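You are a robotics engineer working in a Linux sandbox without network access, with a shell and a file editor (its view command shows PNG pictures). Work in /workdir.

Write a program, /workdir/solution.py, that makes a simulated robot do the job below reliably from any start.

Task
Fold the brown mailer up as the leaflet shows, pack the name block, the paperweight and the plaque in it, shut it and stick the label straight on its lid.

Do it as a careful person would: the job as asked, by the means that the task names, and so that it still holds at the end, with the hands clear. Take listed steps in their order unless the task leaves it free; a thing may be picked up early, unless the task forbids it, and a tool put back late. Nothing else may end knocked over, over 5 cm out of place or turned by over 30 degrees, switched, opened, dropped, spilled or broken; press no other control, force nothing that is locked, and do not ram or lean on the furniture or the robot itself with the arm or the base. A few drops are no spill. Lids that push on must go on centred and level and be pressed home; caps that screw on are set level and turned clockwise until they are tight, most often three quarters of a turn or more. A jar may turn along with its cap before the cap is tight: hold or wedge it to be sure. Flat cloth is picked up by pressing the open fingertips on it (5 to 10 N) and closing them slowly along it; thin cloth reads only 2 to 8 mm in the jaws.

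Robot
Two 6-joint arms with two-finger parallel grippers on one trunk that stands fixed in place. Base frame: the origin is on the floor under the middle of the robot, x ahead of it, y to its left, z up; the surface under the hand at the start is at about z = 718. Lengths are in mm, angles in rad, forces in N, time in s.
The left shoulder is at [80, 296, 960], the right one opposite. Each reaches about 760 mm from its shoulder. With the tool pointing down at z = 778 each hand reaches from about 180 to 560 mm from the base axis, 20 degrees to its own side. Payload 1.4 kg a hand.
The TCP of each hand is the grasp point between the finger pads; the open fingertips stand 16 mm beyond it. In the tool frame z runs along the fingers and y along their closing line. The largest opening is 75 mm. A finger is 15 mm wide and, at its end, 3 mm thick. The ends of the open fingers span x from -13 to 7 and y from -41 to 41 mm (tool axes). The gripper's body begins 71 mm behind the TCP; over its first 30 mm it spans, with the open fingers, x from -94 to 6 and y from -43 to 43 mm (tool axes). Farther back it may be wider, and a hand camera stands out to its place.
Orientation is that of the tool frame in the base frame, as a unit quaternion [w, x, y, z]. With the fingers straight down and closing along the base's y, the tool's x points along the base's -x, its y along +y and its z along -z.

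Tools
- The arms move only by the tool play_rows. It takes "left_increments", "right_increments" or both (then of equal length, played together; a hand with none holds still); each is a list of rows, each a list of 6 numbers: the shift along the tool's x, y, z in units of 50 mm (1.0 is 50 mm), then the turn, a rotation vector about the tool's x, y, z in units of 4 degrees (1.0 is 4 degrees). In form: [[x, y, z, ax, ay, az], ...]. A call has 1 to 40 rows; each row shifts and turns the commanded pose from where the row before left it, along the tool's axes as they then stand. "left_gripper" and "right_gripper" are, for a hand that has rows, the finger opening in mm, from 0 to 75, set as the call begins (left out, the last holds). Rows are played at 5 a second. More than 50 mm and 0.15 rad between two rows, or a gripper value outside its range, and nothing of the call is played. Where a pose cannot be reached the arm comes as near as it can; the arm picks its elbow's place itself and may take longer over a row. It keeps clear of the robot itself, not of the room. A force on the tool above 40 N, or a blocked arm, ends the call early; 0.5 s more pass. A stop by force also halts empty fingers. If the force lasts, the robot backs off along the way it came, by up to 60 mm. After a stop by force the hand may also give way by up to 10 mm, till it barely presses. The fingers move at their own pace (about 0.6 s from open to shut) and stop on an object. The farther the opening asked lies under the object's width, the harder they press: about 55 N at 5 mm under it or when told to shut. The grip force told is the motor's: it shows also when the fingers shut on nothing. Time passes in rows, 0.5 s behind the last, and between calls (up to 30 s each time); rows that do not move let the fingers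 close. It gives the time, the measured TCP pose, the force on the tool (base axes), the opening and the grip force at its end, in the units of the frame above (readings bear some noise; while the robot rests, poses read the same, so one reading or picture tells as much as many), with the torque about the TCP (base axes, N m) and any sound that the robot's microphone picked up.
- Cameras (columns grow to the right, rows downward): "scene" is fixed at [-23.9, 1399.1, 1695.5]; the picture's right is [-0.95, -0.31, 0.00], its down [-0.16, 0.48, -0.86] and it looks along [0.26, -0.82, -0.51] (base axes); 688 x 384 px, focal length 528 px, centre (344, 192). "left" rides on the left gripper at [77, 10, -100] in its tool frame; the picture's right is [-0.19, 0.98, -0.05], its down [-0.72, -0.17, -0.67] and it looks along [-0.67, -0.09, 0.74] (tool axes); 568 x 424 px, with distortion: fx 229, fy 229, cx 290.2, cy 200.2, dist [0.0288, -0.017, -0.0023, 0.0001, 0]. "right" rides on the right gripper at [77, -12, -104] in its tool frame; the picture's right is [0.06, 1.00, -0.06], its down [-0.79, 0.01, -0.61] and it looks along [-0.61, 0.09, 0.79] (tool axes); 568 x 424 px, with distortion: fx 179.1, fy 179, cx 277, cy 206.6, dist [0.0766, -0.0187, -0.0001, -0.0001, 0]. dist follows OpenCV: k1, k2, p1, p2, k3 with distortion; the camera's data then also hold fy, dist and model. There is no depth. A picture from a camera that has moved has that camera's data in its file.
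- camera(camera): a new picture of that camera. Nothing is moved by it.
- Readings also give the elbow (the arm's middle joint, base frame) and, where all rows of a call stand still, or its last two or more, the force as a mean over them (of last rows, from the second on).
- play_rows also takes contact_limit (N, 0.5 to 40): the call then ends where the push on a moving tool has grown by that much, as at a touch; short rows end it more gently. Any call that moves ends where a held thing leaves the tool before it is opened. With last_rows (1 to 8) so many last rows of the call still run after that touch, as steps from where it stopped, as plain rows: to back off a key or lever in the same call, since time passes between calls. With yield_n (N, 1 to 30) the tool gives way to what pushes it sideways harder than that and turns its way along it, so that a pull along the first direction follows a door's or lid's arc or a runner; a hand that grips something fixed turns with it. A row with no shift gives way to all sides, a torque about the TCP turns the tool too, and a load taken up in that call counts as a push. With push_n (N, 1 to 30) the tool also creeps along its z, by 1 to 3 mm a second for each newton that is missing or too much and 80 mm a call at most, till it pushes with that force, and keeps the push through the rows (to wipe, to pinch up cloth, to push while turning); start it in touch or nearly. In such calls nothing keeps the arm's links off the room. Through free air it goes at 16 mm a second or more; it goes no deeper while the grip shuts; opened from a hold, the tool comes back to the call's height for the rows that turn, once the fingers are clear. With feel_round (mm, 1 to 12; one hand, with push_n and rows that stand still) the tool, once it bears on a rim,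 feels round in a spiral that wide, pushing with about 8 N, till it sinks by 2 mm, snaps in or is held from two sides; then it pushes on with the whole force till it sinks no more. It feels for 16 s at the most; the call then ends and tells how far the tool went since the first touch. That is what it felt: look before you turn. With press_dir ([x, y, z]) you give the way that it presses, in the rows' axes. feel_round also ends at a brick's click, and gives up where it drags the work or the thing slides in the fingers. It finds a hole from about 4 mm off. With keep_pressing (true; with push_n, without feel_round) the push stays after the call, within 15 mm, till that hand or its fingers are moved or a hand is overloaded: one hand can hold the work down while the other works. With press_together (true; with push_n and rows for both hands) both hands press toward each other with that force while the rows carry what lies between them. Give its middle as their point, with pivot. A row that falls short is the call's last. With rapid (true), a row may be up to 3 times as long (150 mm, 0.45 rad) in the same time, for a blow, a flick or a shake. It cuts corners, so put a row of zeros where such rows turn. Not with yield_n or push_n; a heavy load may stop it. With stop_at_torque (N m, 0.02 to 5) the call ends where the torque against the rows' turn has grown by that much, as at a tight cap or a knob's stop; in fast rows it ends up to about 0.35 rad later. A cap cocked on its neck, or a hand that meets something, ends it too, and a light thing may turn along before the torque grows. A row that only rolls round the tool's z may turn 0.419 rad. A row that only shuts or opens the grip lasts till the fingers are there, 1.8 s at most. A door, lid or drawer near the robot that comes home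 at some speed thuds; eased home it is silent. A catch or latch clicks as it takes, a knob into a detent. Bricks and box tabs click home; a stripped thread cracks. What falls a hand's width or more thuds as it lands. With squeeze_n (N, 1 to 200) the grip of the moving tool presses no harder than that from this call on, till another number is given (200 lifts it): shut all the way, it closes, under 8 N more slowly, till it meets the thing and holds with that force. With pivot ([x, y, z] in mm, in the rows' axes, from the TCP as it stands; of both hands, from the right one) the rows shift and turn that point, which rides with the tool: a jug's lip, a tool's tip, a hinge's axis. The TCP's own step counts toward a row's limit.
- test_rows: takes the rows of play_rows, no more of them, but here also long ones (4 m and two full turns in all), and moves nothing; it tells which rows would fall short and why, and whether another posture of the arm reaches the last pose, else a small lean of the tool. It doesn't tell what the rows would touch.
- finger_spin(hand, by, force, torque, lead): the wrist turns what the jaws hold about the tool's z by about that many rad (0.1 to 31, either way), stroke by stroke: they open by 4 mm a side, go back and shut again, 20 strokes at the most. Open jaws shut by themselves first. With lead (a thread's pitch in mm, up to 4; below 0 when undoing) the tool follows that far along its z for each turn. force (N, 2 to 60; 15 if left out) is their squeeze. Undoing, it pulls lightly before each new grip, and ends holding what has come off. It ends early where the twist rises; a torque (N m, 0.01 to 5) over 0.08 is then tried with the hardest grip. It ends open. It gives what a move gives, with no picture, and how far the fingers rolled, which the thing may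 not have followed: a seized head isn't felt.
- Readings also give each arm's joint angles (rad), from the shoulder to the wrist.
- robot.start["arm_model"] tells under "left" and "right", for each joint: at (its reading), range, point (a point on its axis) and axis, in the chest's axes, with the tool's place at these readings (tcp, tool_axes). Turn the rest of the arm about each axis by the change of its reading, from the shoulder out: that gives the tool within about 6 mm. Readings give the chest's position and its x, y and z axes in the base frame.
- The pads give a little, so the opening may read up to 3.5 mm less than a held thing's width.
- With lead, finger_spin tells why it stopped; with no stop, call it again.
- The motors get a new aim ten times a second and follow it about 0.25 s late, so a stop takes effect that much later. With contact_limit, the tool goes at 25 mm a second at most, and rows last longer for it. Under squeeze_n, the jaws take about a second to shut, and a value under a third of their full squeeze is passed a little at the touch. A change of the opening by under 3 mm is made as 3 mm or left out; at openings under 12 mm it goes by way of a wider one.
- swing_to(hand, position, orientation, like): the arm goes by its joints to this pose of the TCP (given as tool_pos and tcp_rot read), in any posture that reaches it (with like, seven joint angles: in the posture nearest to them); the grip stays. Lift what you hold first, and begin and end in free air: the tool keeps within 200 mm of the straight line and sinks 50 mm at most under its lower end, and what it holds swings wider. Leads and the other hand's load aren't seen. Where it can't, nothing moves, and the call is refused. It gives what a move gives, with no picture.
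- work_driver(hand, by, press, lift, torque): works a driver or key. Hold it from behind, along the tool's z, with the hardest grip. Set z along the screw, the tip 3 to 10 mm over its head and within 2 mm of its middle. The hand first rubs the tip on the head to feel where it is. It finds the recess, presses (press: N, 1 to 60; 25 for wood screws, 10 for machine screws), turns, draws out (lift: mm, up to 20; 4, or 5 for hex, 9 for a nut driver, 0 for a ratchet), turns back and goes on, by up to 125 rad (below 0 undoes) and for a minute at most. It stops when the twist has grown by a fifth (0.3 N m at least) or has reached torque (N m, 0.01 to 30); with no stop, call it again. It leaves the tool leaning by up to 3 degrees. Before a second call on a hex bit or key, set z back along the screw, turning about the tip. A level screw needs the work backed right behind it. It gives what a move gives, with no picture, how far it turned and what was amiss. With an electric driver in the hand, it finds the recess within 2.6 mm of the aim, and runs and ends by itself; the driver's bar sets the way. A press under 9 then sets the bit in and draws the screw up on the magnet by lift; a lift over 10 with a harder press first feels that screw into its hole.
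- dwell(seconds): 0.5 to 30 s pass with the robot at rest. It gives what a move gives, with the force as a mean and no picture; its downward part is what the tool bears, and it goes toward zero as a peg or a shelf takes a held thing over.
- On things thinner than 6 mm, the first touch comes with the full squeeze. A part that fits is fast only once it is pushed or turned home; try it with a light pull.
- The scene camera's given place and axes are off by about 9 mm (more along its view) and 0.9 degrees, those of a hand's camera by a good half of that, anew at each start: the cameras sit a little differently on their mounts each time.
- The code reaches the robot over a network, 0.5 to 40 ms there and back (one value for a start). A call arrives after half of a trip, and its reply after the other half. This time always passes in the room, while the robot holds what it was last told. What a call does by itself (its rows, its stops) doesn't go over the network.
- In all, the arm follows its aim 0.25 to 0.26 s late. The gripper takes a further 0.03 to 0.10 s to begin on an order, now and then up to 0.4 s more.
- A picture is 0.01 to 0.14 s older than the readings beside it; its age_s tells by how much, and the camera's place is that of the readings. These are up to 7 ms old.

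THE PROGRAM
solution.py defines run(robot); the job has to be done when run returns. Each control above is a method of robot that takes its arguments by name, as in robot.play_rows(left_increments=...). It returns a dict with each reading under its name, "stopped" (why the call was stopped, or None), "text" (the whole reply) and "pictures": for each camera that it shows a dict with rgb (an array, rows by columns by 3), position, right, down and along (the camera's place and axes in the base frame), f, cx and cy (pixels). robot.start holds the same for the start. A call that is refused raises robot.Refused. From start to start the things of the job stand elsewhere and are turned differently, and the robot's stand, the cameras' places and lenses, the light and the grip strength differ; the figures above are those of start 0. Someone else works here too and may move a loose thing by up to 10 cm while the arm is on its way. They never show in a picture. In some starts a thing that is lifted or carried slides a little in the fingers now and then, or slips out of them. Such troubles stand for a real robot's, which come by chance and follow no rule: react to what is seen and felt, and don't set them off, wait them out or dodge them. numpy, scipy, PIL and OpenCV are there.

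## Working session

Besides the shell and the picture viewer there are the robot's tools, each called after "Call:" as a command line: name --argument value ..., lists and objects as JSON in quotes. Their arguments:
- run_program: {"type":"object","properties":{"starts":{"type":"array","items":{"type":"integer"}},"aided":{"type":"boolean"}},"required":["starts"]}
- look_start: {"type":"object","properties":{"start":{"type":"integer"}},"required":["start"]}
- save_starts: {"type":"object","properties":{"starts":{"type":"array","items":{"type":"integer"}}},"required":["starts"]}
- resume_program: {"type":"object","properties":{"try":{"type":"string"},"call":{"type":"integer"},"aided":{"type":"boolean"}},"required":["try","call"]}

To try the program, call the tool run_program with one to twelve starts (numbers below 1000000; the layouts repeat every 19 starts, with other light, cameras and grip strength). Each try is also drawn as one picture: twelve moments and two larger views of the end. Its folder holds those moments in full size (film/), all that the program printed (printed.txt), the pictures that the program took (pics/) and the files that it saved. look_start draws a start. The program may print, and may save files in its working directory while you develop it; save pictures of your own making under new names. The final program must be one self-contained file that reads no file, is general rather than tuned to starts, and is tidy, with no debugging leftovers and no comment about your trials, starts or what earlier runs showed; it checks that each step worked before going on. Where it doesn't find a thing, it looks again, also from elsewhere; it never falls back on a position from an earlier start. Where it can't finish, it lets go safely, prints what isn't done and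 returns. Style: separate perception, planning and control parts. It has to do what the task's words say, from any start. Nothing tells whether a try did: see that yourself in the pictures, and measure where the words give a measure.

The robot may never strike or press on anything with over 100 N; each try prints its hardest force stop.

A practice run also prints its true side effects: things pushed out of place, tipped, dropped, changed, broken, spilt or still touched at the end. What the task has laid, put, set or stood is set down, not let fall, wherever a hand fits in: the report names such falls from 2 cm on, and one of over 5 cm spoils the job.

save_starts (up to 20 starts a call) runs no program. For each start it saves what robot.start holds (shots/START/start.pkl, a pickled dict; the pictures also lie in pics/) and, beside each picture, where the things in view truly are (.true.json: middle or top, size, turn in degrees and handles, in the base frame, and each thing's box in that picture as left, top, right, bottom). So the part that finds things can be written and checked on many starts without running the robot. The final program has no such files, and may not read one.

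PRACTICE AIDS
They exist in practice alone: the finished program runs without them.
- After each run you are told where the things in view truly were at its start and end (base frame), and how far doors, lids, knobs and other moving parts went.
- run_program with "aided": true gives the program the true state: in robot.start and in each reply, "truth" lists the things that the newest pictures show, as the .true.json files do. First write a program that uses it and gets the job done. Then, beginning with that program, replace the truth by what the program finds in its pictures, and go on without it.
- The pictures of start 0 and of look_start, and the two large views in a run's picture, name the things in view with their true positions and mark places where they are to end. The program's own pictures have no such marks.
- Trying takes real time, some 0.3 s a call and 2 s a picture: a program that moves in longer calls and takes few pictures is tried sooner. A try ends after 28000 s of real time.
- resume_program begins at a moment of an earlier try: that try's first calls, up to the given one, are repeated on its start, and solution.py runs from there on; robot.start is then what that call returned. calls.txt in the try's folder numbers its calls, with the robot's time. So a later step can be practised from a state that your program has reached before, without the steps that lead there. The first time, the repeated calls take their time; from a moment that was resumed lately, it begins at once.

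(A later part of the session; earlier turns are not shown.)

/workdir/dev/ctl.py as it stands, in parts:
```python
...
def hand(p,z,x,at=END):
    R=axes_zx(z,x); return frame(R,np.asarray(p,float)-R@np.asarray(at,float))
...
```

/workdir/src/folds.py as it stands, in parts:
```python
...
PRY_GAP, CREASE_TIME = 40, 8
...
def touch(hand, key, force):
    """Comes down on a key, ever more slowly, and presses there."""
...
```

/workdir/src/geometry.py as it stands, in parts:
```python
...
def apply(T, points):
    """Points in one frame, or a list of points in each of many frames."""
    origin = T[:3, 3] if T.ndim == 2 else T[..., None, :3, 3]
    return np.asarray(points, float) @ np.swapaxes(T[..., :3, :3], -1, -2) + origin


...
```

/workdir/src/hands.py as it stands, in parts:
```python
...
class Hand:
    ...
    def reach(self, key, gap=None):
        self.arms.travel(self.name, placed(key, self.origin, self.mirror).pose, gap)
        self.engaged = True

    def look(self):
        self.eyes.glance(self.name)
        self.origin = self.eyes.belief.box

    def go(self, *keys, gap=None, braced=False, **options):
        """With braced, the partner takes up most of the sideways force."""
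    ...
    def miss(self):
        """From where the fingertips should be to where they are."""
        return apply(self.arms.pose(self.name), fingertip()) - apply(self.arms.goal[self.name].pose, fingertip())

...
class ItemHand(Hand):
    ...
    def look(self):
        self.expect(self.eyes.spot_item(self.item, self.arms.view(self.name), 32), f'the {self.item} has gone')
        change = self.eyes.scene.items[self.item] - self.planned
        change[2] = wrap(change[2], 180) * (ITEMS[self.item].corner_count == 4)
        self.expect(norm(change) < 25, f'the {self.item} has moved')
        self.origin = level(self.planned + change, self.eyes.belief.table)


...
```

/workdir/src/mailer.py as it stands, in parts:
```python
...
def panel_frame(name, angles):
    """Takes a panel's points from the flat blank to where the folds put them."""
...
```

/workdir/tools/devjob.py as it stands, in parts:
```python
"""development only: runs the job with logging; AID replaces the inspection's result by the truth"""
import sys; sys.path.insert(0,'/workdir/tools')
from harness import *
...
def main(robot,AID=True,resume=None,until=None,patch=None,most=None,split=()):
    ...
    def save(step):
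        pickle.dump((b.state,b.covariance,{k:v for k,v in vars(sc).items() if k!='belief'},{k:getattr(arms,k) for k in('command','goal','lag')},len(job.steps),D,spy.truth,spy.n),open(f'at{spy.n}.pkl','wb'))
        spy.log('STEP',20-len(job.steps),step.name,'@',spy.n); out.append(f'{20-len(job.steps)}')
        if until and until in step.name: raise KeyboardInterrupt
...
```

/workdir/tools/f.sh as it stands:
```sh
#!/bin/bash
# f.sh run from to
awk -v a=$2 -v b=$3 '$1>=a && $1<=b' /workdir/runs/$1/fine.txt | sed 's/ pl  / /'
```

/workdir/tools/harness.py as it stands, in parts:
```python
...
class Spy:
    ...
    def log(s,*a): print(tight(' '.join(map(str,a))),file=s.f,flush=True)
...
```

Call:
run_program --starts '[41,45,46,43,48,38]' --aided true

```text
start 41: the program ran to its end; ended at 889 s after 403 calls; force stops 0; side effects: none; picture: runs/087_start41/film.png
truly, at the start (base frame, mm): brown mailer middle [435.0, -40.0, 731.0], turned -28.0 degrees; name block middle [375.0, 213.0, 738.0], turned 95.0 degrees; brown mailer inside top [437.0, -36.0, 732.0], turned -28.0 degrees; paperweight middle [597.0, 316.0, 737.0], turned -91.0 degrees; plaque middle [504.0, 346.0, 737.0], turned 166.0 degrees; label middle [477.0, -305.0, 805.0], turned -62.0 degrees; label feeder middle [515.0, -284.0, 767.0], turned -62.0 degrees; brown mailer front wall middle [398.0, -111.0, 731.0], turned to 0.0 degrees (shut 90.0, open 0.0); brown mailer right front ear middle [494.0, -160.0, 731.0], turned to -0.0 degrees (shut 90.0, open 0.0)
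truly, at the end (base frame, mm): brown mailer middle [398.0, 128.0, 731.0], turned -91.0 degrees; brown mailer inside top [402.0, 128.0, 732.0], turned -91.0 degrees; paperweight middle [597.0, 316.0, 737.0], turned -91.0 degrees; plaque middle [504.0, 346.0, 737.0], turned 166.0 degrees; label middle [477.0, -305.0, 805.0], turned -62.0 degrees; brown mailer left front ear middle [365.0, 212.0, 760.0], turned to 91.6 degrees (shut 90.0, open 0.0); brown mailer left inner wall middle [400.0, 305.0, 732.0], turned to -0.0 degrees (shut 90.0, open 0.0); brown mailer left wall top middle [400.0, 274.0, 731.0], turned to 0.3 degrees (shut 90.0, open 0.0); brown mailer left lid wing middle [504.0, 223.0, 824.0], turned to -0.8 degrees (shut 90.0, open 0.0); brown mailer left outer wall middle [400.0, 244.0, 731.0], turned to 0.4 degrees (shut 90.0, open 0.0); brown mailer left back ear middle [439.0, 214.0, 763.0], turned to 85.4 degrees (shut 90.0, open 0.0); brown mailer front wall middle [341.0, 128.0, 758.0], turned to 81.5 degrees (shut 90.0, open 0.0); label feeder middle [515.0, -284.0, 767.0], turned -62.0 degrees; brown mailer lid middle [503.0, 126.0, 823.0], turned to -19.9 degrees (shut 90.0, open 0.0); brown mailer tuck flap middle [551.0, 126.0, 882.0], turned to -0.9 degrees (shut 90.0, open 0.0); brown mailer back wall middle [461.0, 127.0, 757.0], turned to 70.8 degrees (shut 90.0, open 0.0)
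truly, parts that move: brown mailer front wall turns from 90 (shut) to 0 (open) degrees: 0 at the start, 0 to 149.6 on the way, 81.5 at the end; brown mailer right front ear turns from 90 (shut) to 0 (open) degrees: -0 at the start, -40.6 to 151.6 on the way, 89.7 at the end; brown mailer left lid wing turns from 90 (shut) to 0 (open) degrees: 0 at the start, -0.8 to 0 on the way, -0.8 at the end; brown mailer left back ear turns from 90 (shut) to 0 (open) degrees: 0 at the start, -18.5 to 144.6 on the way, 85.4 at the end; brown mailer left inner wall turns from 90 (shut) to 0 (open) degrees: 0 at the start, 0 to 0 on the way, -0 at the end; brown mailer left wall top turns from 90 (shut) to 0 (open) degrees: 0 at the start, 0 to 0.4 on the way, 0.3 at the end; brown mailer left outer wall turns from 90 (shut) to 0 (open) degrees: -0 at the start, -0 to 0.4 on the way, 0.4 at the end; brown mailer tuck flap turns from 90 (shut) to 0 (open) degrees: -0 at the start, -1.1 to 5 on the way, -0.9 at the end

start 45: the program ran to its end; ended at 404 s after 184 calls; force stops 0; side effects: none; picture: runs/087_start45/film.png
truly, at the start (base frame, mm): brown mailer middle [394.0, 45.0, 721.0], turned -142.0 degrees; name block middle [310.0, 250.0, 729.0], turned 92.0 degrees; brown mailer inside top [396.0, 42.0, 723.0], turned -142.0 degrees; paperweight middle [392.0, 348.0, 728.0], turned -152.0 degrees; plaque middle [484.0, 423.0, 728.0], turned 45.0 degrees; label middle [491.0, -299.0, 795.0], turned -91.0 degrees; label feeder middle [534.0, -300.0, 757.0], turned -91.0 degrees; brown mailer right lid wing middle [416.0, -142.0, 721.0], turned to 0.0 degrees (shut 90.0, open 0.0); brown mailer tuck flap middle [539.0, -142.0, 721.0],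 turned to -0.0 degrees (shut 90.0, open 0.0); brown mailer right back ear middle [357.0, -85.0, 721.0], turned to 0.0 degrees (shut 90.0, open 0.0); brown mailer lid middle [492.0, -82.0, 721.0], turned to -0.0 degrees (shut 90.0, open 0.0); brown mailer right inner wall middle [254.0, -64.0, 721.0], turned to 0.0 degrees (shut 90.0, open 0.0)
truly, at the end (base frame, mm): brown mailer middle [359.0, 42.0, 721.0], turned 174.0 degrees; name block middle [310.0, 250.0, 729.0], turned 92.0 degrees; brown mailer inside top [359.0, 38.0, 723.0], turned 174.0 degrees; paperweight middle [392.0, 348.0, 728.0], turned -152.0 degrees; plaque middle [484.0, 423.0, 728.0], turned 45.0 degrees; label middle [491.0, -299.0, 795.0], turned -91.0 degrees; brown mailer tuck flap middle [334.0, -192.0, 722.0], turned to 1.1 degrees (shut 90.0, open 0.0); brown mailer right front ear middle [260.0, 131.0, 732.0], turned to -0.0 degrees (shut 90.0, open 0.0); label feeder middle [534.0, -300.0, 757.0], turned -91.0 degrees; brown mailer lid middle [342.0, -117.0, 721.0], turned to -0.2 degrees (shut 90.0, open 0.0); brown mailer right lid wing middle [245.0, -107.0, 721.0], turned to 0.1 degrees (shut 90.0, open 0.0); brown mailer front wall middle [368.0, 120.0, 732.0], turned to 23.7 degrees (shut 90.0, open 0.0); brown mailer left lid wing middle [438.0, -128.0, 721.0], turned to 0.0 degrees (shut 90.0, open 0.0); brown mailer right outer wall middle [244.0, 55.0, 721.0], turned to 0.1 degrees (shut 90.0, open 0.0); brown mailer right wall top middle [213.0, 58.0, 721.0], turned to -0.0 degrees (shut 90.0, open 0.0); brown mailer right inner wall middle [183.0, 61.0, 721.0], turned to -0.0 degrees (shut 90.0, open 0.0)
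truly, parts that move: brown mailer right lid wing turns from 90 (shut) to 0 (open) degrees: 0 at the start, 0 to 0.1 on the way, 0.1 at the end; brown mailer tuck flap turns from 90 (shut) to 0 (open) degrees: -0 at the start, -0 to 1.1 on the way, 1.1 at the end; brown mailer right back ear turns from 90 (shut) to 0 (open) degrees: 0 at the start, 0 to 0 on the way, 0 at the end; brown mailer lid turns from 90 (shut) to 0 (open) degrees: -0 at the start, -0.2 to 0.6 on the way, -0.2 at the end; brown mailer right inner wall turns from 90 (shut) to 0 (open) degrees: 0 at the start, 0 to 0 on the way, -0 at the end; brown mailer left front ear turns from 90 (shut) to 0 (open) degrees: -0 at the start, -0 to -0 on the way, -0 at the end; brown mailer front wall turns from 90 (shut) to 0 (open) degrees: 0 at the start, 0 to 54.7 on the way, 23.7 at the end; brown mailer right front ear turns from 90 (shut) to 0 (open) degrees: -0 at the start, -0 to -0 on the way, -0 at the end

start 46: the program ran to its end; ended at 787 s after 338 calls; force stops 0; side effects: none; picture: runs/087_start46/film.png
truly, at the start (base frame, mm): brown mailer middle [458.0, 58.0, 726.0], turned 168.0 degrees; name block middle [267.0, 302.0, 733.0], turned 65.0 degrees; brown mailer inside top [457.0, 54.0, 727.0], turned 168.0 degrees; paperweight middle [361.0, 422.0, 732.0], turned -68.0 degrees; plaque middle [478.0, 274.0, 732.0], turned -171.0 degrees; label middle [549.0, -261.0, 800.0], turned -78.0 degrees; brown mailer right back ear middle [335.0, 2.0, 726.0], turned to 0.0 degrees (shut 90.0, open 0.0); brown mailer right lid wing middle [330.0, -80.0, 726.0], turned to 0.0 degrees (shut 90.0, open 0.0); brown mailer right front ear middle [368.0, 158.0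, 726.0], turned to -0.0 degrees (shut 90.0, open 0.0); brown mailer right inner wall middle [284.0, 94.0, 726.0], turned to 0.0 degrees (shut 90.0, open 0.0); brown mailer right wall top middle [314.0, 88.0, 726.0], turned to 0.0 degrees (shut 90.0, open 0.0); brown mailer right outer wall middle [344.0, 82.0, 726.0], turned to -0.0 degrees (shut 90.0, open 0.0); brown mailer front wall middle [474.0, 137.0, 726.0], turned to 0.0 degrees (shut 90.0, open 0.0); brown mailer lid middle [425.0, -99.0, 726.0], turned to -0.0 degrees (shut 90.0, open 0.0); brown mailer back wall middle [441.0, -21.0, 726.0], turned to -0.0 degrees (shut 90.0, open 0.0); brown mailer tuck flap middle [410.0, -173.0, 726.0], turned to -0.0 degrees (shut 90.0, open 0.0)
truly, at the end (base frame, mm): brown mailer middle [435.0, -28.0, 726.0], turned -112.0 degrees; name block middle [267.0, 302.0, 733.0], turned 65.0 degrees; brown mailer inside top [438.0, -30.0, 727.0], turned -112.0 degrees; paperweight middle [361.0, 422.0, 732.0], turned -68.0 degrees; plaque middle [478.0, 274.0, 732.0], turned -171.0 degrees; label middle [549.0, -261.0, 800.0], turned -78.0 degrees; brown mailer right inner wall middle [368.0, -192.0, 727.0], turned to 0.4 degrees (shut 90.0, open 0.0); brown mailer right lid wing middle [488.0, -155.0, 823.0], turned to -1.1 degrees (shut 90.0, open 0.0); brown mailer right wall top middle [379.0, -164.0, 727.0], turned to 0.3 degrees (shut 90.0, open 0.0); brown mailer right front ear middle [368.0, -96.0, 756.0], turned to 83.5 degrees (shut 90.0, open 0.0); brown mailer right outer wall middle [391.0, -135.0, 726.0], turned to 0.7 degrees (shut 90.0, open 0.0); brown mailer right back ear middle [438.0, -121.0, 758.0], turned to 90.0 degrees (shut 90.0, open 0.0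); brown mailer left front ear middle [433.0, 63.0, 756.0], turned to 93.0 degrees (shut 90.0, open 0.0); brown mailer tuck flap middle [561.0, -80.0, 887.0], turned to -1.2 degrees (shut 90.0, open 0.0); brown mailer left inner wall middle [501.0, 136.0, 726.0], turned to -0.0 degrees (shut 90.0, open 0.0); label feeder middle [591.0, -252.0, 762.0], turned -78.0 degrees
truly, parts that move: brown mailer right back ear turns from 90 (shut) to 0 (open) degrees: 0 at the start, -24 to 152 on the way, 90 at the end; brown mailer right lid wing turns from 90 (shut) to 0 (open) degrees: 0 at the start, -1.1 to 0 on the way, -1.1 at the end; brown mailer right front ear turns from 90 (shut) to 0 (open) degrees: -0 at the start, -41.3 to 141.5 on the way, 83.5 at the end; brown mailer right inner wall turns from 90 (shut) to 0 (open) degrees: 0 at the start, -0.9 to 0.4 on the way, 0.4 at the end; brown mailer right wall top turns from 90 (shut) to 0 (open) degrees: 0 at the start, -0.8 to 0.5 on the way, 0.3 at the end; brown mailer right outer wall turns from 90 (shut) to 0 (open) degrees: -0 at the start, -0 to 0.9 on the way, 0.7 at the end; brown mailer front wall turns from 90 (shut) to 0 (open) degrees: 0 at the start, 0 to 149.8 on the way, 78.7 at the end; brown mailer lid turns from 90 (shut) to 0 (open) degrees: -0 at the start, -32.1 to 28.8 on the way, -14.6 at the end

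start 43: the program ran to its end; ended at 1087 s after 502 calls; force stops 1, the hardest at 40 N; side effects: none; picture: runs/087_start43/film.png
truly, at the start (base frame, mm): brown mailer middle [424.0, 35.0, 727.0], turned -129.0 degrees; name block middle [550.0, 259.0, 735.0], turned -27.0 degrees; brown mailer inside top [427.0, 32.0, 729.0], turned -129.0 degrees; paperweight middle [452.0, 266.0, 734.0], turned 74.0 degrees; plaque middle [659.0, 201.0, 734.0], turned -131.0 degrees; label middle [504.0, -354.0, 801.0], turned -87.0 degrees; brown mailer left front ear middle [430.0, 169.0, 727.0], turned to -0.0 degrees (shut 90.0, open 0.0); brown mailer right front ear middle [294.0, 0.0, 727.0], turned to -0.0 degrees (shut 90.0, open 0.0); brown mailer right inner wall middle [313.0, -104.0, 727.0], turned to 0.0 degrees (shut 90.0, open 0.0); brown mailer right wall top middle [332.0, -80.0, 727.0], turned to 0.0 degrees (shut 90.0, open 0.0); brown mailer front wall middle [361.0, 85.0, 727.0], turned to 0.0 degrees (shut 90.0, open 0.0); brown mailer right outer wall middle [352.0, -56.0, 727.0], turned to -0.0 degrees (shut 90.0, open 0.0); brown mailer left outer wall middle [497.0, 125.0, 727.0], turned to -0.0 degrees (shut 90.0, open 0.0); brown mailer left wall top middle [516.0, 149.0, 727.0], turned to 0.0 degrees (shut 90.0, open 0.0); brown mailer left inner wall middle [535.0, 173.0, 727.0], turned to 0.0 degrees (shut 90.0, open 0.0); brown mailer right back ear middle [419.0, -100.0, 727.0], turned to 0.0 degrees (shut 90.0, open 0.0)
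truly, at the end (base frame, mm): brown mailer middle [412.0, 59.0, 727.0], turned -91.0 degrees; name block middle [550.0, 259.0, 735.0], turned -27.0 degrees; brown mailer inside top [416.0, 58.0, 729.0], turned -91.0 degrees; plaque middle [659.0, 201.0, 734.0], turned -131.0 degrees; label middle [504.0, -354.0, 801.0], turned -87.0 degrees; brown mailer left inner wall middle [416.0, 224.0, 771.0], turned to 1.2 degrees (shut 90.0, open 0.0); brown mailer left wall top middle [415.0, 198.0, 756.0], turned to 1.1 degrees (shut 90.0, open 0.0); brown mailer left lid wing middle [491.0, 154.0, 832.0], turned to 0.1 degrees (shut 90.0, open 0.0); brown mailer left front ear middle [383.0, 144.0, 754.0], turned to 90.0 degrees (shut 90.0, open 0.0); brown mailer left outer wall middle [414.0, 171.0, 741.0], turned to 28.9 degrees (shut 90.0, open 0.0); label feeder middle [547.0, -352.0, 763.0], turned -87.0 degrees; brown mailer left back ear middle [447.0, 144.0, 756.0], turned to 87.1 degrees (shut 90.0, open 0.0); brown mailer right inner wall middle [409.0, -71.0, 782.0], turned to 53.5 degrees (shut 90.0, open 0.0); brown mailer right wall top middle [409.0, -81.0, 754.0], turned to 35.2 degrees (shut 90.0, open 0.0); brown mailer tuck flap middle [515.0, 56.0, 902.0], turned to -1.1 degrees (shut 90.0, open 0.0); brown mailer front wall middle [358.0, 60.0, 754.0], turned to 88.4 degrees (shut 90.0, open 0.0)
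truly, parts that move: brown mailer left front ear turns from 90 (shut) to 0 (open) degrees: -0 at the start, -31.1 to 153.6 on the way, 90 at the end; brown mailer right front ear turns from 90 (shut) to 0 (open) degrees: -0 at the start, -31.1 to 147.3 on the way, 87.3 at the end; brown mailer right inner wall turns from 90 (shut) to 0 (open) degrees: 0 at the start, -1.4 to 107.4 on the way, 53.5 at the end; brown mailer right wall top turns from 90 (shut) to 0 (open) degrees: 0 at the start, -0.9 to 80.8 on the way, 35.2 at the end; brown mailer front wall turns from 90 (shut) to 0 (open) degrees: 0 at the start, 0 to 147.5 on the way, 88.4 at the end; brown mailer right outer wall turns from 90 (shut) to 0 (open) degrees: -0 at the start, -0 to 89.3 on the way, 25.8 at the end; brown mailer left outer wall turns from 90 (shut) to 0 (open) degrees: -0 at the start, -0 to 74.2 on the way, 28.9 at the end; brown mailer left wall top turns from 90 (shut) to 0 (open) degrees: 0 at the start, -7.2 to 14 on the way, 1.1 at the end

start 48: the program ran to its end; ended at 1054 s after 482 calls; force stops 1, the hardest at 40 N; side effects: prize box leaflet on the floor; picture: runs/087_start48/film.png
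truly, at the start (base frame, mm): brown mailer middle [321.0, -77.0, 727.0], turned -104.0 degrees; name block middle [330.0, 171.0, 734.0], turned -35.0 degrees; brown mailer inside top [325.0, -78.0, 728.0], turned -104.0 degrees; paperweight middle [588.0, -34.0, 733.0], turned -159.0 degrees; plaque middle [451.0, 144.0, 733.0], turned 52.0 degrees; label middle [234.0, -475.0, 801.0], turned -115.0 degrees; brown mailer left front ear middle [270.0, 47.0, 727.0], turned to -0.0 degrees (shut 90.0, open 0.0); brown mailer right outer wall middle [293.0, -189.0, 727.0], turned to -0.0 degrees (shut 90.0, open 0.0); brown mailer right wall top middle [286.0, -219.0, 727.0], turned to 0.0 degrees (shut 90.0, open 0.0); brown mailer right inner wall middle [278.0, -249.0, 727.0], turned to 0.0 degrees (shut 90.0, open 0.0); brown mailer right front ear middle [218.0, -163.0, 727.0], turned to -0.0 degrees (shut 90.0, open 0.0); brown mailer left outer wall middle [349.0, 36.0, 727.0], turned to -0.0 degrees (shut 90.0, open 0.0); brown mailer left wall top middle [357.0, 66.0, 727.0], turned to 0.0 degrees (shut 90.0, open 0.0); brown mailer right back ear middle [372.0, -201.0, 727.0], turned to 0.0 degrees (shut 90.0, open 0.0); brown mailer left inner wall middle [364.0, 95.0, 727.0], turned to 0.0 degrees (shut 90.0, open 0.0); brown mailer front wall middle [243.0, -57.0, 727.0], turned to 0.0 degrees (shut 90.0, open 0.0)
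truly, at the end (base frame, mm): brown mailer middle [382.0, -138.0, 727.0], turned -89.0 degrees; name block middle [330.0, 171.0, 734.0], turned -35.0 degrees; brown mailer inside top [386.0, -137.0, 728.0], turned -89.0 degrees; paperweight middle [636.0, -395.0, 733.0], turned 125.0 degrees; plaque middle [451.0, 144.0, 733.0], turned 52.0 degrees; label middle [234.0, -475.0, 801.0], turned -115.0 degrees; brown mailer right inner wall middle [385.0, -302.0, 772.0], turned to 0.6 degrees (shut 90.0, open 0.0); label feeder middle [273.0, -493.0, 763.0], turned -115.0 degrees; brown mailer right wall top middle [385.0, -276.0, 757.0], turned to 0.6 degrees (shut 90.0, open 0.0); brown mailer right front ear middle [348.0, -224.0, 757.0], turned to 88.1 degrees (shut 90.0, open 0.0); brown mailer right outer wall middle [384.0, -250.0, 741.0], turned to 30.4 degrees (shut 90.0, open 0.0); brown mailer right lid wing middle [493.0, -233.0, 815.0], turned to 0.0 degrees (shut 90.0, open 0.0); brown mailer right back ear middle [423.0, -223.0, 759.0], turned to 87.8 degrees (shut 90.0, open 0.0); brown mailer front wall middle [323.0, -138.0, 753.0], turned to 77.6 degrees (shut 90.0, open 0.0); brown mailer lid middle [491.0, -136.0, 815.0], turned to -28.9 degrees (shut 90.0, open 0.0); brown mailer tuck flap middle [547.0, -135.0, 866.0], turned to -1.3 degrees (shut 90.0, open 0.0)
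truly, parts that move: brown mailer left front ear turns from 90 (shut) to 0 (open) degrees: -0 at the start, -32.5 to 156.2 on the way, 92.6 at the end; brown mailer right outer wall turns from 90 (shut) to 0 (open) degrees: -0 at the start, -0 to 73.9 on the way, 30.4 at the end; brown mailer right wall top turns from 90 (shut) to 0 (open) degrees: 0 at the start, -7 to 12.5 on the way, 0.6 at the end; brown mailer right inner wall turns from 90 (shut) to 0 (open) degrees: 0 at the start, -7.9 to 11.4 on the way, 0.6 at the end; brown mailer right front ear turns from 90 (shut) to 0 (open) degrees: -0 at the start, -32.5 to 148.9 on the way, 88.1 at the end; brown mailer left outer wall turns from 90 (shut) to 0 (open) degrees: -0 at the start, -0 to 38.5 on the way, 11.9 at the end; brown mailer left wall top turns from 90 (shut) to 0 (open) degrees: 0 at the start, -7.7 to 10.7 on the way, -0.2 at the end; brown mailer right back ear turns from 90 (shut) to 0 (open) degrees: 0 at the start, -27.2 to 148.5 on the way, 87.8 at the end

start 38: the program ran to its end; ended at 689 s after 357 calls; force stops 1, the hardest at 41 N; side effects: none; picture: runs/087_start38/film.png
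truly, at the start (base frame, mm): brown mailer middle [348.0, 55.0, 719.0], turned -104.0 degrees; name block middle [279.0, 279.0, 727.0], turned -32.0 degrees; brown mailer inside top [352.0, 54.0, 721.0], turned -104.0 degrees; paperweight middle [506.0, 215.0, 726.0], turned 172.0 degrees; plaque middle [595.0, 267.0, 726.0], turned -151.0 degrees; label middle [557.0, -175.0, 793.0], turned -118.0 degrees; brown mailer right outer wall middle [319.0, -58.0, 719.0], turned to -0.0 degrees (shut 90.0, open 0.0); brown mailer right wall top middle [312.0, -88.0, 719.0], turned to 0.0 degrees (shut 90.0, open 0.0); brown mailer right inner wall middle [304.0, -117.0, 719.0], turned to 0.0 degrees (shut 90.0, open 0.0); brown mailer right back ear middle [398.0, -70.0, 719.0], turned to 0.0 degrees (shut 90.0, open 0.0); brown mailer right front ear middle [244.0, -30.0, 719.0], turned to -0.0 degrees (shut 90.0, open 0.0); brown mailer back wall middle [427.0, 35.0, 719.0], turned to -0.0 degrees (shut 90.0, open 0.0); brown mailer front wall middle [270.0, 75.0, 719.0], turned to 0.0 degrees (shut 90.0, open 0.0); brown mailer right lid wing middle [480.0, -79.0, 719.0], turned to 0.0 degrees (shut 90.0, open 0.0); brown mailer left front ear middle [298.0, 179.0, 719.0], turned to -0.0 degrees (shut 90.0, open 0.0); brown mailer left wall top middle [384.0, 197.0, 719.0], turned to 0.0 degrees (shut 90.0, open 0.0)
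truly, at the end (base frame, mm): brown mailer middle [380.0, 1.0, 719.0], turned -90.0 degrees; name block middle [279.0, 279.0, 727.0], turned -32.0 degrees; brown mailer inside top [384.0, 1.0, 721.0], turned -90.0 degrees; paperweight middle [544.0, 428.0, 726.0], turned -157.0 degrees; plaque middle [595.0, 267.0, 726.0], turned -151.0 degrees; label middle [557.0, -175.0, 793.0], turned -118.0 degrees; brown mailer right inner wall middle [381.0, -176.0, 720.0], turned to -0.0 degrees (shut 90.0, open 0.0); brown mailer left inner wall middle [379.0, 178.0, 720.0], turned to 0.2 degrees (shut 90.0, open 0.0); brown mailer left front ear middle [315.0, 108.0, 744.0], turned to -19.2 degrees (shut 90.0, open 0.0); brown mailer right wall top middle [381.0, -146.0, 720.0], turned to 0.4 degrees (shut 90.0, open 0.0); brown mailer left wall top middle [379.0, 148.0, 719.0], turned to 0.2 degrees (shut 90.0, open 0.0); brown mailer right lid wing middle [474.0, -95.0, 818.0], turned to 0.0 degrees (shut 90.0, open 0.0); brown mailer left lid wing middle [473.0, 99.0, 818.0], turned to 0.0 degrees (shut 90.0, open 0.0); brown mailer right front ear middle [347.0, -84.0, 748.0], turned to 89.1 degrees (shut 90.0, open 0.0); brown mailer right outer wall middle [381.0, -115.0, 719.0], turned to 0.3 degrees (shut 90.0, open 0.0); brown mailer left outer wall middle [379.0, 117.0, 719.0], turned to 0.0 degrees (shut 90.0, open 0.0)
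truly, parts that move: brown mailer right outer wall turns from 90 (shut) to 0 (open) degrees: -0 at the start, -0 to 0.3 on the way, 0.3 at the end; brown mailer right wall top turns from 90 (shut) to 0 (open) degrees: 0 at the start, 0 to 0.4 on the way, 0.4 at the end; brown mailer right inner wall turns from 90 (shut) to 0 (open) degrees: 0 at the start, 0 to 0 on the way, -0 at the end; brown mailer right back ear turns from 90 (shut) to 0 (open) degrees: 0 at the start, -25.5 to 0 on the way, -10.9 at the end; brown mailer right front ear turns from 90 (shut) to 0 (open) degrees: -0 at the start, -38.3 to 150.3 on the way, 89.1 at the end; brown mailer back wall turns from 90 (shut) to 0 (open) degrees: -0 at the start, -0 to 145.3 on the way, 76.6 at the end; brown mailer front wall turns from 90 (shut) to 0 (open) degrees: 0 at the start, 0 to 149.1 on the way, 83.1 at the end; brown mailer right lid wing turns from 90 (shut) to 0 (open) degrees: 0 at the start, 0 to 0 on the way, 0 at the end
```

```bash
cd /workdir; cat > tools/l.py <<'E'
import sys,glob,re
lo=int(sys.argv[2]) if len(sys.argv)>2 else 0
for d in sorted(glob.glob('/workdir/runs/'+sys.argv[1]+'*')):
    o='== '+d.split('/')[-1]; last=None; step=0
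    for l in open(d+'/log.txt'):
        l=l.strip()
        if l.startswith('STEP'): step=int(l.split()[1])
        if step<lo or l.startswith(('glance','spot','END','survey')): continue
        if l.startswith('STEP'): o+=f'\nS{step}@{l.split()[-1]}'; continue
        l=re.sub(r'^fold (\d+) (\S+) \w+(\[.*?\]) r\d+( \+ \S+ \w+\[.*\] (r\d+))?',lambda m:f'F{m[1]} {m[2]}{m[3]}{m[5] or ""}'.replace("'front'",'').replace("'back'",'').replace(', ',','),l)
        l=re.sub(r'^move (\d+) (\S+) (\w)\S+.* r\d+ (\S+) (\S+) .*',r'M\1 \2\4>\5',l)
        l=re.sub(r'stopped in row (\d+) \((\w)\w+ hand\): the force.* at (\d+ N).*',r'\2 row\1 \3',l); l=re.sub(r'a move ended early.*@','early @',l); l=re.sub(r'(fold|expect|advance|move_mailer):\d+ ?','',l)
        l=re.sub(r'the (\w)\w+ (\w+) leant on something, up to',r'\1 \2',l); l=l.replace('the finger slipped off the edge','slip')
        l=re.sub(r'^= \d+ t\d+ ','=',l)
        if l.startswith('='):
            p=l.split()[0]
            if p==last: l='='+l[len(p):]
            last=p
        key=re.sub(r'\d+','',l)
        if l[0] in '!>' and key in re.sub(r'\d+','',o[-250:]) or l=='=' and o.endswith('='): continue
        o+=' '+l[:90]
    print(o)
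E
sed -i 's/20-len(job.steps)/22-len(job.steps)/g' tools/devjob.py; python tools/l.py 087 -5
```

```text
== 087_start38
S-1@44 M44 l-1[176,0]>[380,60,-180] carry 47 paperweight l [510,218,26] > [500,400,0] !! 51 the paperweight has gone @ carry:128 pick_up:20 look:222  =[348,55,-104] M57 l-1[176,0]>[380,60,-180] carry 60 paperweight l [499,307,70] > [550,425,100] put 78 pap[-409,100,7,-53,0] = M82 l-1[176,0]>[380,60,-180] > 93 l row4 41 N !! 95 early @ drag:181 =[363,87,-162] F101 l+1[0]r0 !! 130 slip @ pry_front:119 pry:112  = f16
S0@136 F136 r+1[30]r0 > 162 l forearm 11 N =[363,89,-162] b84 l-18 rbe-11 lbe-11
S1@171 M171 l-1[115,0]>[460,-40,-120] =[412,-2,-148] b78 M187 r+1[115,0]>[460,-40,-130] =[455,-39,-133] F200 l-1[30]r1 =[456,-39,-133] f89 rfe-19 lfe-19
S2@221 M221 l-1[30,-54,27]>[380,0,-90] =[379,1,-90] f86 F239 r+1[]r0 =[380,1,-90] f83 rfe89
S3@259 !! 259 there is no room to fold the right back ear @ itinerary:157 = !! 355 could not fold the right back ear: there is no room to fold @ complete:46
== 087_start41
S-1@44 F44 r-1[0]r0 =[435,-39,-28] f26
S0@77 F77 l-1[30]r0 !! 97 slip @ fold_back:150 pry:112  = F103 l-1[30]r1 = F129 l-1[30]r0 > 153 r forearm 4 N =[433,-39,-26] b82 l-20 rbe-7 lbe-7
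S1@164 M164 l-1[115,0]>[440,140,-50] carry 167 name block l [382,215,95] > [375,500,0] put 186 nam[-292,456,7,26,0] = M190 l-1[115,0]>[460,60,-60] =[446,52,-57] b70 F205 r+1[30]r1 =[447,52,-57] f89 rfe-21 lfe-21
S2@226 M226 l-1[30,-54,27]>[400,120,-90] =[395,119,-90] f86 F243 r+1[]r0 =[396,118,-90] f83 rfe90
S3@263 F263 r+1[]r0 = rbe85
S4@283 F283 l-1[]r0 =[396,117,-90] lfe92
S5@303 F303 l-1[]r0 =[397,118,-90] lbe86
S6@323 F323 r+1[0,44]r0 !! 343 slip @ raise_side:188 pry:112  = F349 r+1[0,50]r0 = F375 r+1[15,50]r0 =[398,128,-91] f82 !! 401 could not raise the right side: the finger slipped off the e @ complete:46
== 087_start43
S-1@44 F44 l+1[0]r1 =[424,34,-129] f23
S0@76 M76 r+1[0,236]>[380,120,-180] =[356,119,-172] F91 r+1[15]r0 > 115 l forearm 11 N = b84 l-14 rbe-12 lbe-12
S1@126 M126 l-1[176,0]>[480,0,-120] =[419,46,-143] b78 M142 r+1[176,0]>[480,0,-120] =[457,12,-120] b76 F156 l-1[30]r1 = f88 rfe-15 lfe-15
S2@177 F177 r+1[]r0 = f83 rfe87
S3@197 F197 r+1[]r0 = b74 rbe89
S4@217 M217 l-1[30,-57,27]>[400,40,-90] carry 220 paperweight l [459,261,354] > [475,400,0] put 238 pap[-349,-186,7,-160,0] = M242 l-1[30,-57,27]>[400,60,-90] =[396,63,-90] f80 F259 l-1[]r0 = lfe91
S5@279 F279 l-1[]r0 = lbe87
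S6@299 F299 r+1[0,44]r0 !! 319 slip @ raise_side:188 pry:112  = ro2 F325 r+1[15,50]r0 =[397,64,-90] ro37 rt2
S7@352 F352 l-1[0,50]r0 =[397,64,-91] ro30 lo3 lt-2 F378 l-1[0,50]r1 =[398,64,-90] lo37 lt1
S8@405 F405 r+1[0,28]r0 > 427 l row2 40 N !! 432 early @ fold_side:212 =[408,56,-92] f84 b92 ro50 rt42 ri56 lo33 F438 r+1[15,28]r0 =[408,58,-92] f88 b85 ro27 ri62 lo30 F469 r+1[0,20]r0 =[412,59,-91] rt35 ri54 !! 500 could not roll the right side in: early @ complete:46
== 087_start45
S-1@44 F44 l+1[0]r0 =[394,44,-142] f24
S0@76 M76 l-1[176,0]>[360,20,-190] =[373,23,-172] M91 r-1[176,0]>[360,20,-190] =[359,27,172] F104 r+1[0]r0 !! 124 slip @ fold_back:150 pry:112  = F130 r+1[0]r1 =[359,42,174] F156 r+1[0]r0 = !! 182 could not fold the back wall: the finger slipped off the edg @ complete:46
== 087_start46
S-1@44 F44 l+1[0]r0 =[458,58,168] f24
S0@76 F76 r+1[15]r0 =[458,59,168] b84 l-15 rbe-10 lbe-10
S1@111 M111 r+1[115,0]>[480,-20,240] =[493,-35,-135] b69 M128 r+1[176,0]>[480,-20,-120] =[498,-29,-125] F141 l-1[30]r1 =[499,-28,-125] f90 rfe-21 lfe-21
S2@162 F162 r+1[]r0 = f83 rfe84
S3@182 F182 r+1[]r0 = rbe90
S4@202 M202 l-1[30,-57,27]>[420,-20,-110] =[431,-28,-111] f79 F218 l-1[]r0 =[433,-31,-112] f81 b71 lfe93
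S5@238 F238 l-1[]r0 =[434,-30,-112] b73 lbe87
S6@258 F258 r+1[0,50]r0 !! 278 slip @ raise_side:188 pry:112  =[434,-31,-112] F284 r+1[0,44]r0 =[434,-30,-112] F310 r+1[0,50]r1 =[435,-28,-112] f79 !! 336 could not raise the right side: the finger slipped off the e @ complete:46
== 087_start48
S-1@44 M44 r+1[0,236]>[320,-60,-150] =[271,-92,-133] M58 l-1[176,0]>[320,-40,-150] =[327,-42,-146] F72 l-1[0]r0 = f24
S0@105 F105 r+1[30]r1 > 121 l row2 40 N !! 125 early @ fold_back:150 pry:111 = l6 F131 r+1[30]r0 > 139 r forearm 14 N > 139 stopped in row 27 (right hand): the arm was blocked; the commanded pose is now the m !! 141 early @ fold_back:153 reach:145 travel:127 =[327,-43,-146] F147 r+1[30]r2 = b83 l-30 rbe-13 lbe-13
S1@174 M174 l-1[115,0]>[420,-120,-130] carry 177 paperweight r [585,-39,75] > [625,-400,0] > 189 heard: thud, thud put 195 pap[-59,465,6,-89,0] = M199 l-1[115,0]>[420,-120,-130] =[406,-106,-136] b76 F213 l-1[30]r1 =[407,-106,-136] f88 rfe-16 lfe-16
S2@235 M235 l-1[30,-54,27]>[460,-120,-100] =[465,-114,-100] f84 F252 r+1[]r0 = rfe88
S3@272 F272 r+1[]r0 =[466,-114,-100] b72 rbe88
S4@292 F292 l-1[]r0 =[466,-113,-100] f82 lfe93
S5@312 F312 l-1[]r0 = lbe88
S6@332 F332 r+1[0,44]r0 !! 352 slip @ raise_side:188 pry:112  =[466,-114,-100] ro2 F358 r+1[0,38]r0 =[467,-113,-100] ro37
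S7@385 M385 l-1[30,-57,27]>[380,-140,-90] =[383,-135,-90] f78 F402 l-1[0,38]r0 = ro30 F428 l-1[15,44]r0 =[383,-137,-89] lo2 F454 l-1[15,38]r0 =[382,-138,-89] lo12 !! 480 could not raise the left side: the finger slipped off the ed @ complete:46
```

```bash
cd /workdir; p(){ tools/f.sh $1 $2 $3 | sed "s/ $4\[[^g]*g[0-9]*//" | tr '\n' '|'; echo; echo; }; p 087_start45 114 119 l; p 087_start45 140 145 l; p 087_start41 87 92 r;  p 087_start41 139 144 r; p 087_start41 333 338 l; p 087_start46 268 273 l; p 087_start43 309 314 l; p 087_start43 335 340 l; p 087_start48 464 469 r
```

```text
114 r[8,250,6] d[-1,0,1] F[0,0,9] g40|115 r[9,249,6] d[-1,-1,0] F[-3,0,4] g40|116 r[7,239,8] d[-2,-4,2] F[2,12,1] g41|117 r[7,242,6] d[-2,-1,1] F[1,3,6] g40|118 r[7,240,7] d[-2,-2,1] F[2,6,6] g40|119 r[6,189,130] d[-4,-11,5] F[-1,1,-3] g40|

140 r[9,249,5] d[-1,0,0] F[-2,2,16] g40|141 r[9,249,6] d[-1,0,-2] F[-4,-1,6] g40|142 r[10,241,11] d[-7,-15,3] F[0,4,-1] g40 y41 yaw174|143 r[8,249,7] d[-8,-8,-1] F[2,0,2] g40|144 r[7,245,9] d[-9,-12,2] F[1,0,0] g40|145 r[10,204,130] d[-5,-11,4] F[1,0,-1] g40|

87 l[-11,248,7] d[-1,-1,-1] F[1,1,11] g40|88 l[-11,247,7] d[-1,-1,-1] F[1,2,9] g40|89 l[-13,234,8] d[-3,-7,0] F[-4,11,8] g41|90 l[-12,240,7] d[-2,-2,-1] F[-3,1,10] g40|91 l[-13,238,7] d[-3,-3,-1] F[1,6,11] g40|92 l[-20,181,127] d[-10,-17,0] F[1,1,0] g40|

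139 l[-10,248,7] d[0,0,-1] F[1,2,12] g40|140 l[-10,248,7] d[0,0,-1] F[-3,-2,7] g40|141 l[-12,235,8] d[-2,-7,0] F[1,13,7] g41|142 l[-12,240,7] d[-2,-1,-1] F[1,2,8] g40|143 l[-12,238,7] d[-3,-4,-1] F[-1,4,7] g40|144 l[-14,189,125] d[-4,-10,-3] F[4,5,0] g40 b16 l28 t5|

333 r[190,-27,2] d[-1,0,-1] F[-2,2,10] g39|334 r[190,-26,2] d[-2,0,-1] F[-2,3,6] g39|335 r[180,-27,3] d[-5,-1,0] F[16,-3,5] g41|336 r[184,-27,2] d[-1,0,-2] F[5,-2,8] g40|337 r[183,-27,3] d[-2,-1,-1] F[7,-4,5] g40|338 r[138,-25,89] d[-13,2,3] F[-2,3,-3] g40|

268 r[193,-28,2] d[1,-1,-1] F[0,2,17] g40|269 r[193,-28,3] d[1,0,-2] F[-2,3,6] g40|270 r[180,-27,4] d[-5,0,-1] F[11,0,1] g41|271 r[184,-28,2] d[-1,0,-3] F[2,-1,9] g40|272 r[183,-27,3] d[-2,1,-2] F[4,-1,3] g40|273 r[140,-24,88] d[-12,4,1] F[1,0,-1] g40|

309 r[191,-26,3] d[-1,2,0] F[0,4,11] g40|310 r[191,-26,3] d[-1,2,-1] F[-2,4,8] g40|311 r[181,-25,5] d[-4,3,1] F[13,-3,4] g41|312 r[184,-26,3] d[-1,2,-1] F[2,5,10] g40|313 r[183,-25,3] d[-2,2,0] F[6,0,6] g40|314 r[140,-22,89] d[-12,6,2] F[0,0,-3] g40 ro2|

335 r[192,-29,4] d[0,-1,0] F[1,-1,12] g40|336 r[192,-28,4] d[0,0,-1] F[0,0,6] g40|337 r[180,-30,7] d[-5,-1,1] F[13,-2,1] g41|338 r[185,-30,4] d[-1,-2,-1] F[1,0,6] g40|339 r[183,-29,5] d[-3,-1,0] F[6,-2,8] g40|340 r[146,-28,89] d[-7,-1,1] F[1,-1,-2] g40 ro37 rt11 ri10|

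464 l[-192,-29,3] d[1,-2,-1] F[0,1,12] g40|465 l[-192,-28,4] d[1,-1,-1] F[-1,-1,5] g40|466 l[-180,-29,6] d[7,-1,1] F[-12,-2,1] g41 lo8 lt-8 li-8|467 l[-184,-29,3] d[3,-2,-1] F[0,2,9] g40|468 l[-182,-29,5] d[5,-2,0] F[-7,-1,4] g40|469 l[-144,-27,89] d[10,0,2] F[-1,0,-2] g40 lo38 lt11 li10|
```

```bash
cd /workdir; cat > solution.py <<'E'
import sys; sys.path.insert(0,'/workdir/tools')
from devjob import *
import folds
def patch(job,spy,L):
    def edge():
        a=L['tangles'](); return apply(panel_frame('right inner',a),(204.5,0,0))[2]
    def pry(hand,crease,radius,*_):
        first=True
        for lean,tilt in ((12,0),(-8,0),(0,0),(5,0),(25,0),(5,20),(12,35)):
            crease.tilt=tilt
            def key(z=0,out=0,**load): return crease.key(z/radius/DEG,radius+out,lean,PRY_GAP,**load)
            if first: hand.reach(key(out=9,above=30),PRY_GAP); hand.look(); first=False
            touch(hand,key(out=7),7); o=''
            for push,speed in ((4,1),(8,1),(12,1),(4,8),(8,8),(8,0)):
                hand.go(key(out=7,down=1),key(push=6,down=3),key(push=11,down=5),hold=1,braced=True)
                hand.go(key(push=3,down=8),key(push=3,down=8),key(push=push,down=4+.4*push),braced=True)
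                e0=edge()
                if speed:
                    hand.go(*(key(z,push=push,lift=z/20) for z in np.r_[np.arange(0,8,speed),12,16,20]),braced=True); o+=f' p{push}s{speed}:{edge():.0f}'
                else:
                    z0=hand.miss()[2]
                    for z in (0,1,2,3,5,8,12): hand.go(key(z,push=push,lift=z/20),braced=True); o+=f' {z+hand.miss()[2]-z0:.1f}/{edge()-e0:.1f}'
                hand.go(key(15),key(15,10),key(3,10),braced=True)
            spy.log('X',lean,tilt,o,'rest',round(edge(),1))
        raise KeyboardInterrupt
    folds.pry_=pry
    import hands
    old=folds.pry
    folds.pry=lambda hand,*a,**k: pry(hand,*a) if isinstance(hand,Hand) else old(hand,*a,**k)
def run(robot): main(robot,resume='087_start46/at258',patch=patch)
E
```

```text
(no output)
```

Call:
resume_program --try "087_start46" --call 258 --aided true

```text
start 46: the program ran to its end; ended at 2169 s after 1093 calls; force stops 0; side effects: none; picture: runs/088_start46/film.png
truly, at the start (base frame, mm): brown mailer middle [458.0, 58.0, 726.0], turned 168.0 degrees; name block middle [267.0, 302.0, 733.0], turned 65.0 degrees; brown mailer inside top [457.0, 54.0, 727.0], turned 168.0 degrees; paperweight middle [361.0, 422.0, 732.0], turned -68.0 degrees; plaque middle [478.0, 274.0, 732.0], turned -171.0 degrees; label middle [549.0, -261.0, 800.0], turned -78.0 degrees; brown mailer right back ear middle [335.0, 2.0, 726.0], turned to 0.0 degrees (shut 90.0, open 0.0); brown mailer right lid wing middle [330.0, -80.0, 726.0], turned to 0.0 degrees (shut 90.0, open 0.0); brown mailer right front ear middle [368.0, 158.0, 726.0], turned to -0.0 degrees (shut 90.0, open 0.0); brown mailer right inner wall middle [284.0,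 94.0, 726.0], turned to 0.0 degrees (shut 90.0, open 0.0); brown mailer right wall top middle [314.0, 88.0, 726.0], turned to 0.0 degrees (shut 90.0, open 0.0); brown mailer right outer wall middle [344.0, 82.0, 726.0], turned to -0.0 degrees (shut 90.0, open 0.0); brown mailer front wall middle [474.0, 137.0, 726.0], turned to 0.0 degrees (shut 90.0, open 0.0); brown mailer lid middle [425.0, -99.0, 726.0], turned to -0.0 degrees (shut 90.0, open 0.0); brown mailer back wall middle [441.0, -21.0, 726.0], turned to -0.0 degrees (shut 90.0, open 0.0); brown mailer tuck flap middle [410.0, -173.0, 726.0], turned to -0.0 degrees (shut 90.0, open 0.0)
truly, at the end (base frame, mm): brown mailer middle [433.0, -15.0, 726.0], turned -117.0 degrees; name block middle [267.0, 302.0, 733.0], turned 65.0 degrees; brown mailer inside top [437.0, -17.0, 727.0], turned -117.0 degrees; paperweight middle [361.0, 422.0, 732.0], turned -68.0 degrees; plaque middle [478.0, 274.0, 732.0], turned -171.0 degrees; label middle [549.0, -261.0, 800.0], turned -78.0 degrees; brown mailer right lid wing middle [476.0, -146.0, 823.0], turned to -0.8 degrees (shut 90.0, open 0.0); brown mailer right inner wall middle [353.0, -173.0, 727.0], turned to 0.8 degrees (shut 90.0, open 0.0); brown mailer right wall top middle [367.0, -146.0, 726.0], turned to 0.6 degrees (shut 90.0, open 0.0); brown mailer right outer wall middle [381.0, -118.0, 726.0], turned to 0.3 degrees (shut 90.0, open 0.0); brown mailer right back ear middle [429.0, -108.0, 758.0], turned to 89.6 degrees (shut 90.0, open 0.0); brown mailer right front ear middle [360.0, -76.0, 757.0], turned to 83.1 degrees (shut 90.0, open 0.0); brown mailer left front ear middle [438.0, 77.0, 757.0], turned to 92.5 degrees (shut 90.0, open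 0.0); brown mailer tuck flap middle [555.0, -77.0, 887.0], turned to -0.9 degrees (shut 90.0, open 0.0); label feeder middle [591.0, -252.0, 762.0], turned -78.0 degrees; brown mailer left inner wall middle [514.0, 143.0, 726.0], turned to -0.0 degrees (shut 90.0, open 0.0)
truly, parts that move: brown mailer right back ear turns from 90 (shut) to 0 (open) degrees: 0 at the start, -24 to 152 on the way, 89.6 at the end; brown mailer right lid wing turns from 90 (shut) to 0 (open) degrees: 0 at the start, -1.1 to 0 on the way, -0.8 at the end; brown mailer right front ear turns from 90 (shut) to 0 (open) degrees: -0 at the start, -41.3 to 141.5 on the way, 83.1 at the end; brown mailer right inner wall turns from 90 (shut) to 0 (open) degrees: 0 at the start, -0.1 to 11.4 on the way, 0.8 at the end; brown mailer right wall top turns from 90 (shut) to 0 (open) degrees: 0 at the start, -0.3 to 10.7 on the way, 0.6 at the end; brown mailer right outer wall turns from 90 (shut) to 0 (open) degrees: -0 at the start, -0 to 6.3 on the way, 0.3 at the end; brown mailer front wall turns from 90 (shut) to 0 (open) degrees: 0 at the start, 0 to 149.8 on the way, 76 at the end; brown mailer lid turns from 90 (shut) to 0 (open) degrees: -0 at the start, -32.1 to 28.8 on the way, -14.7 at the end
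```

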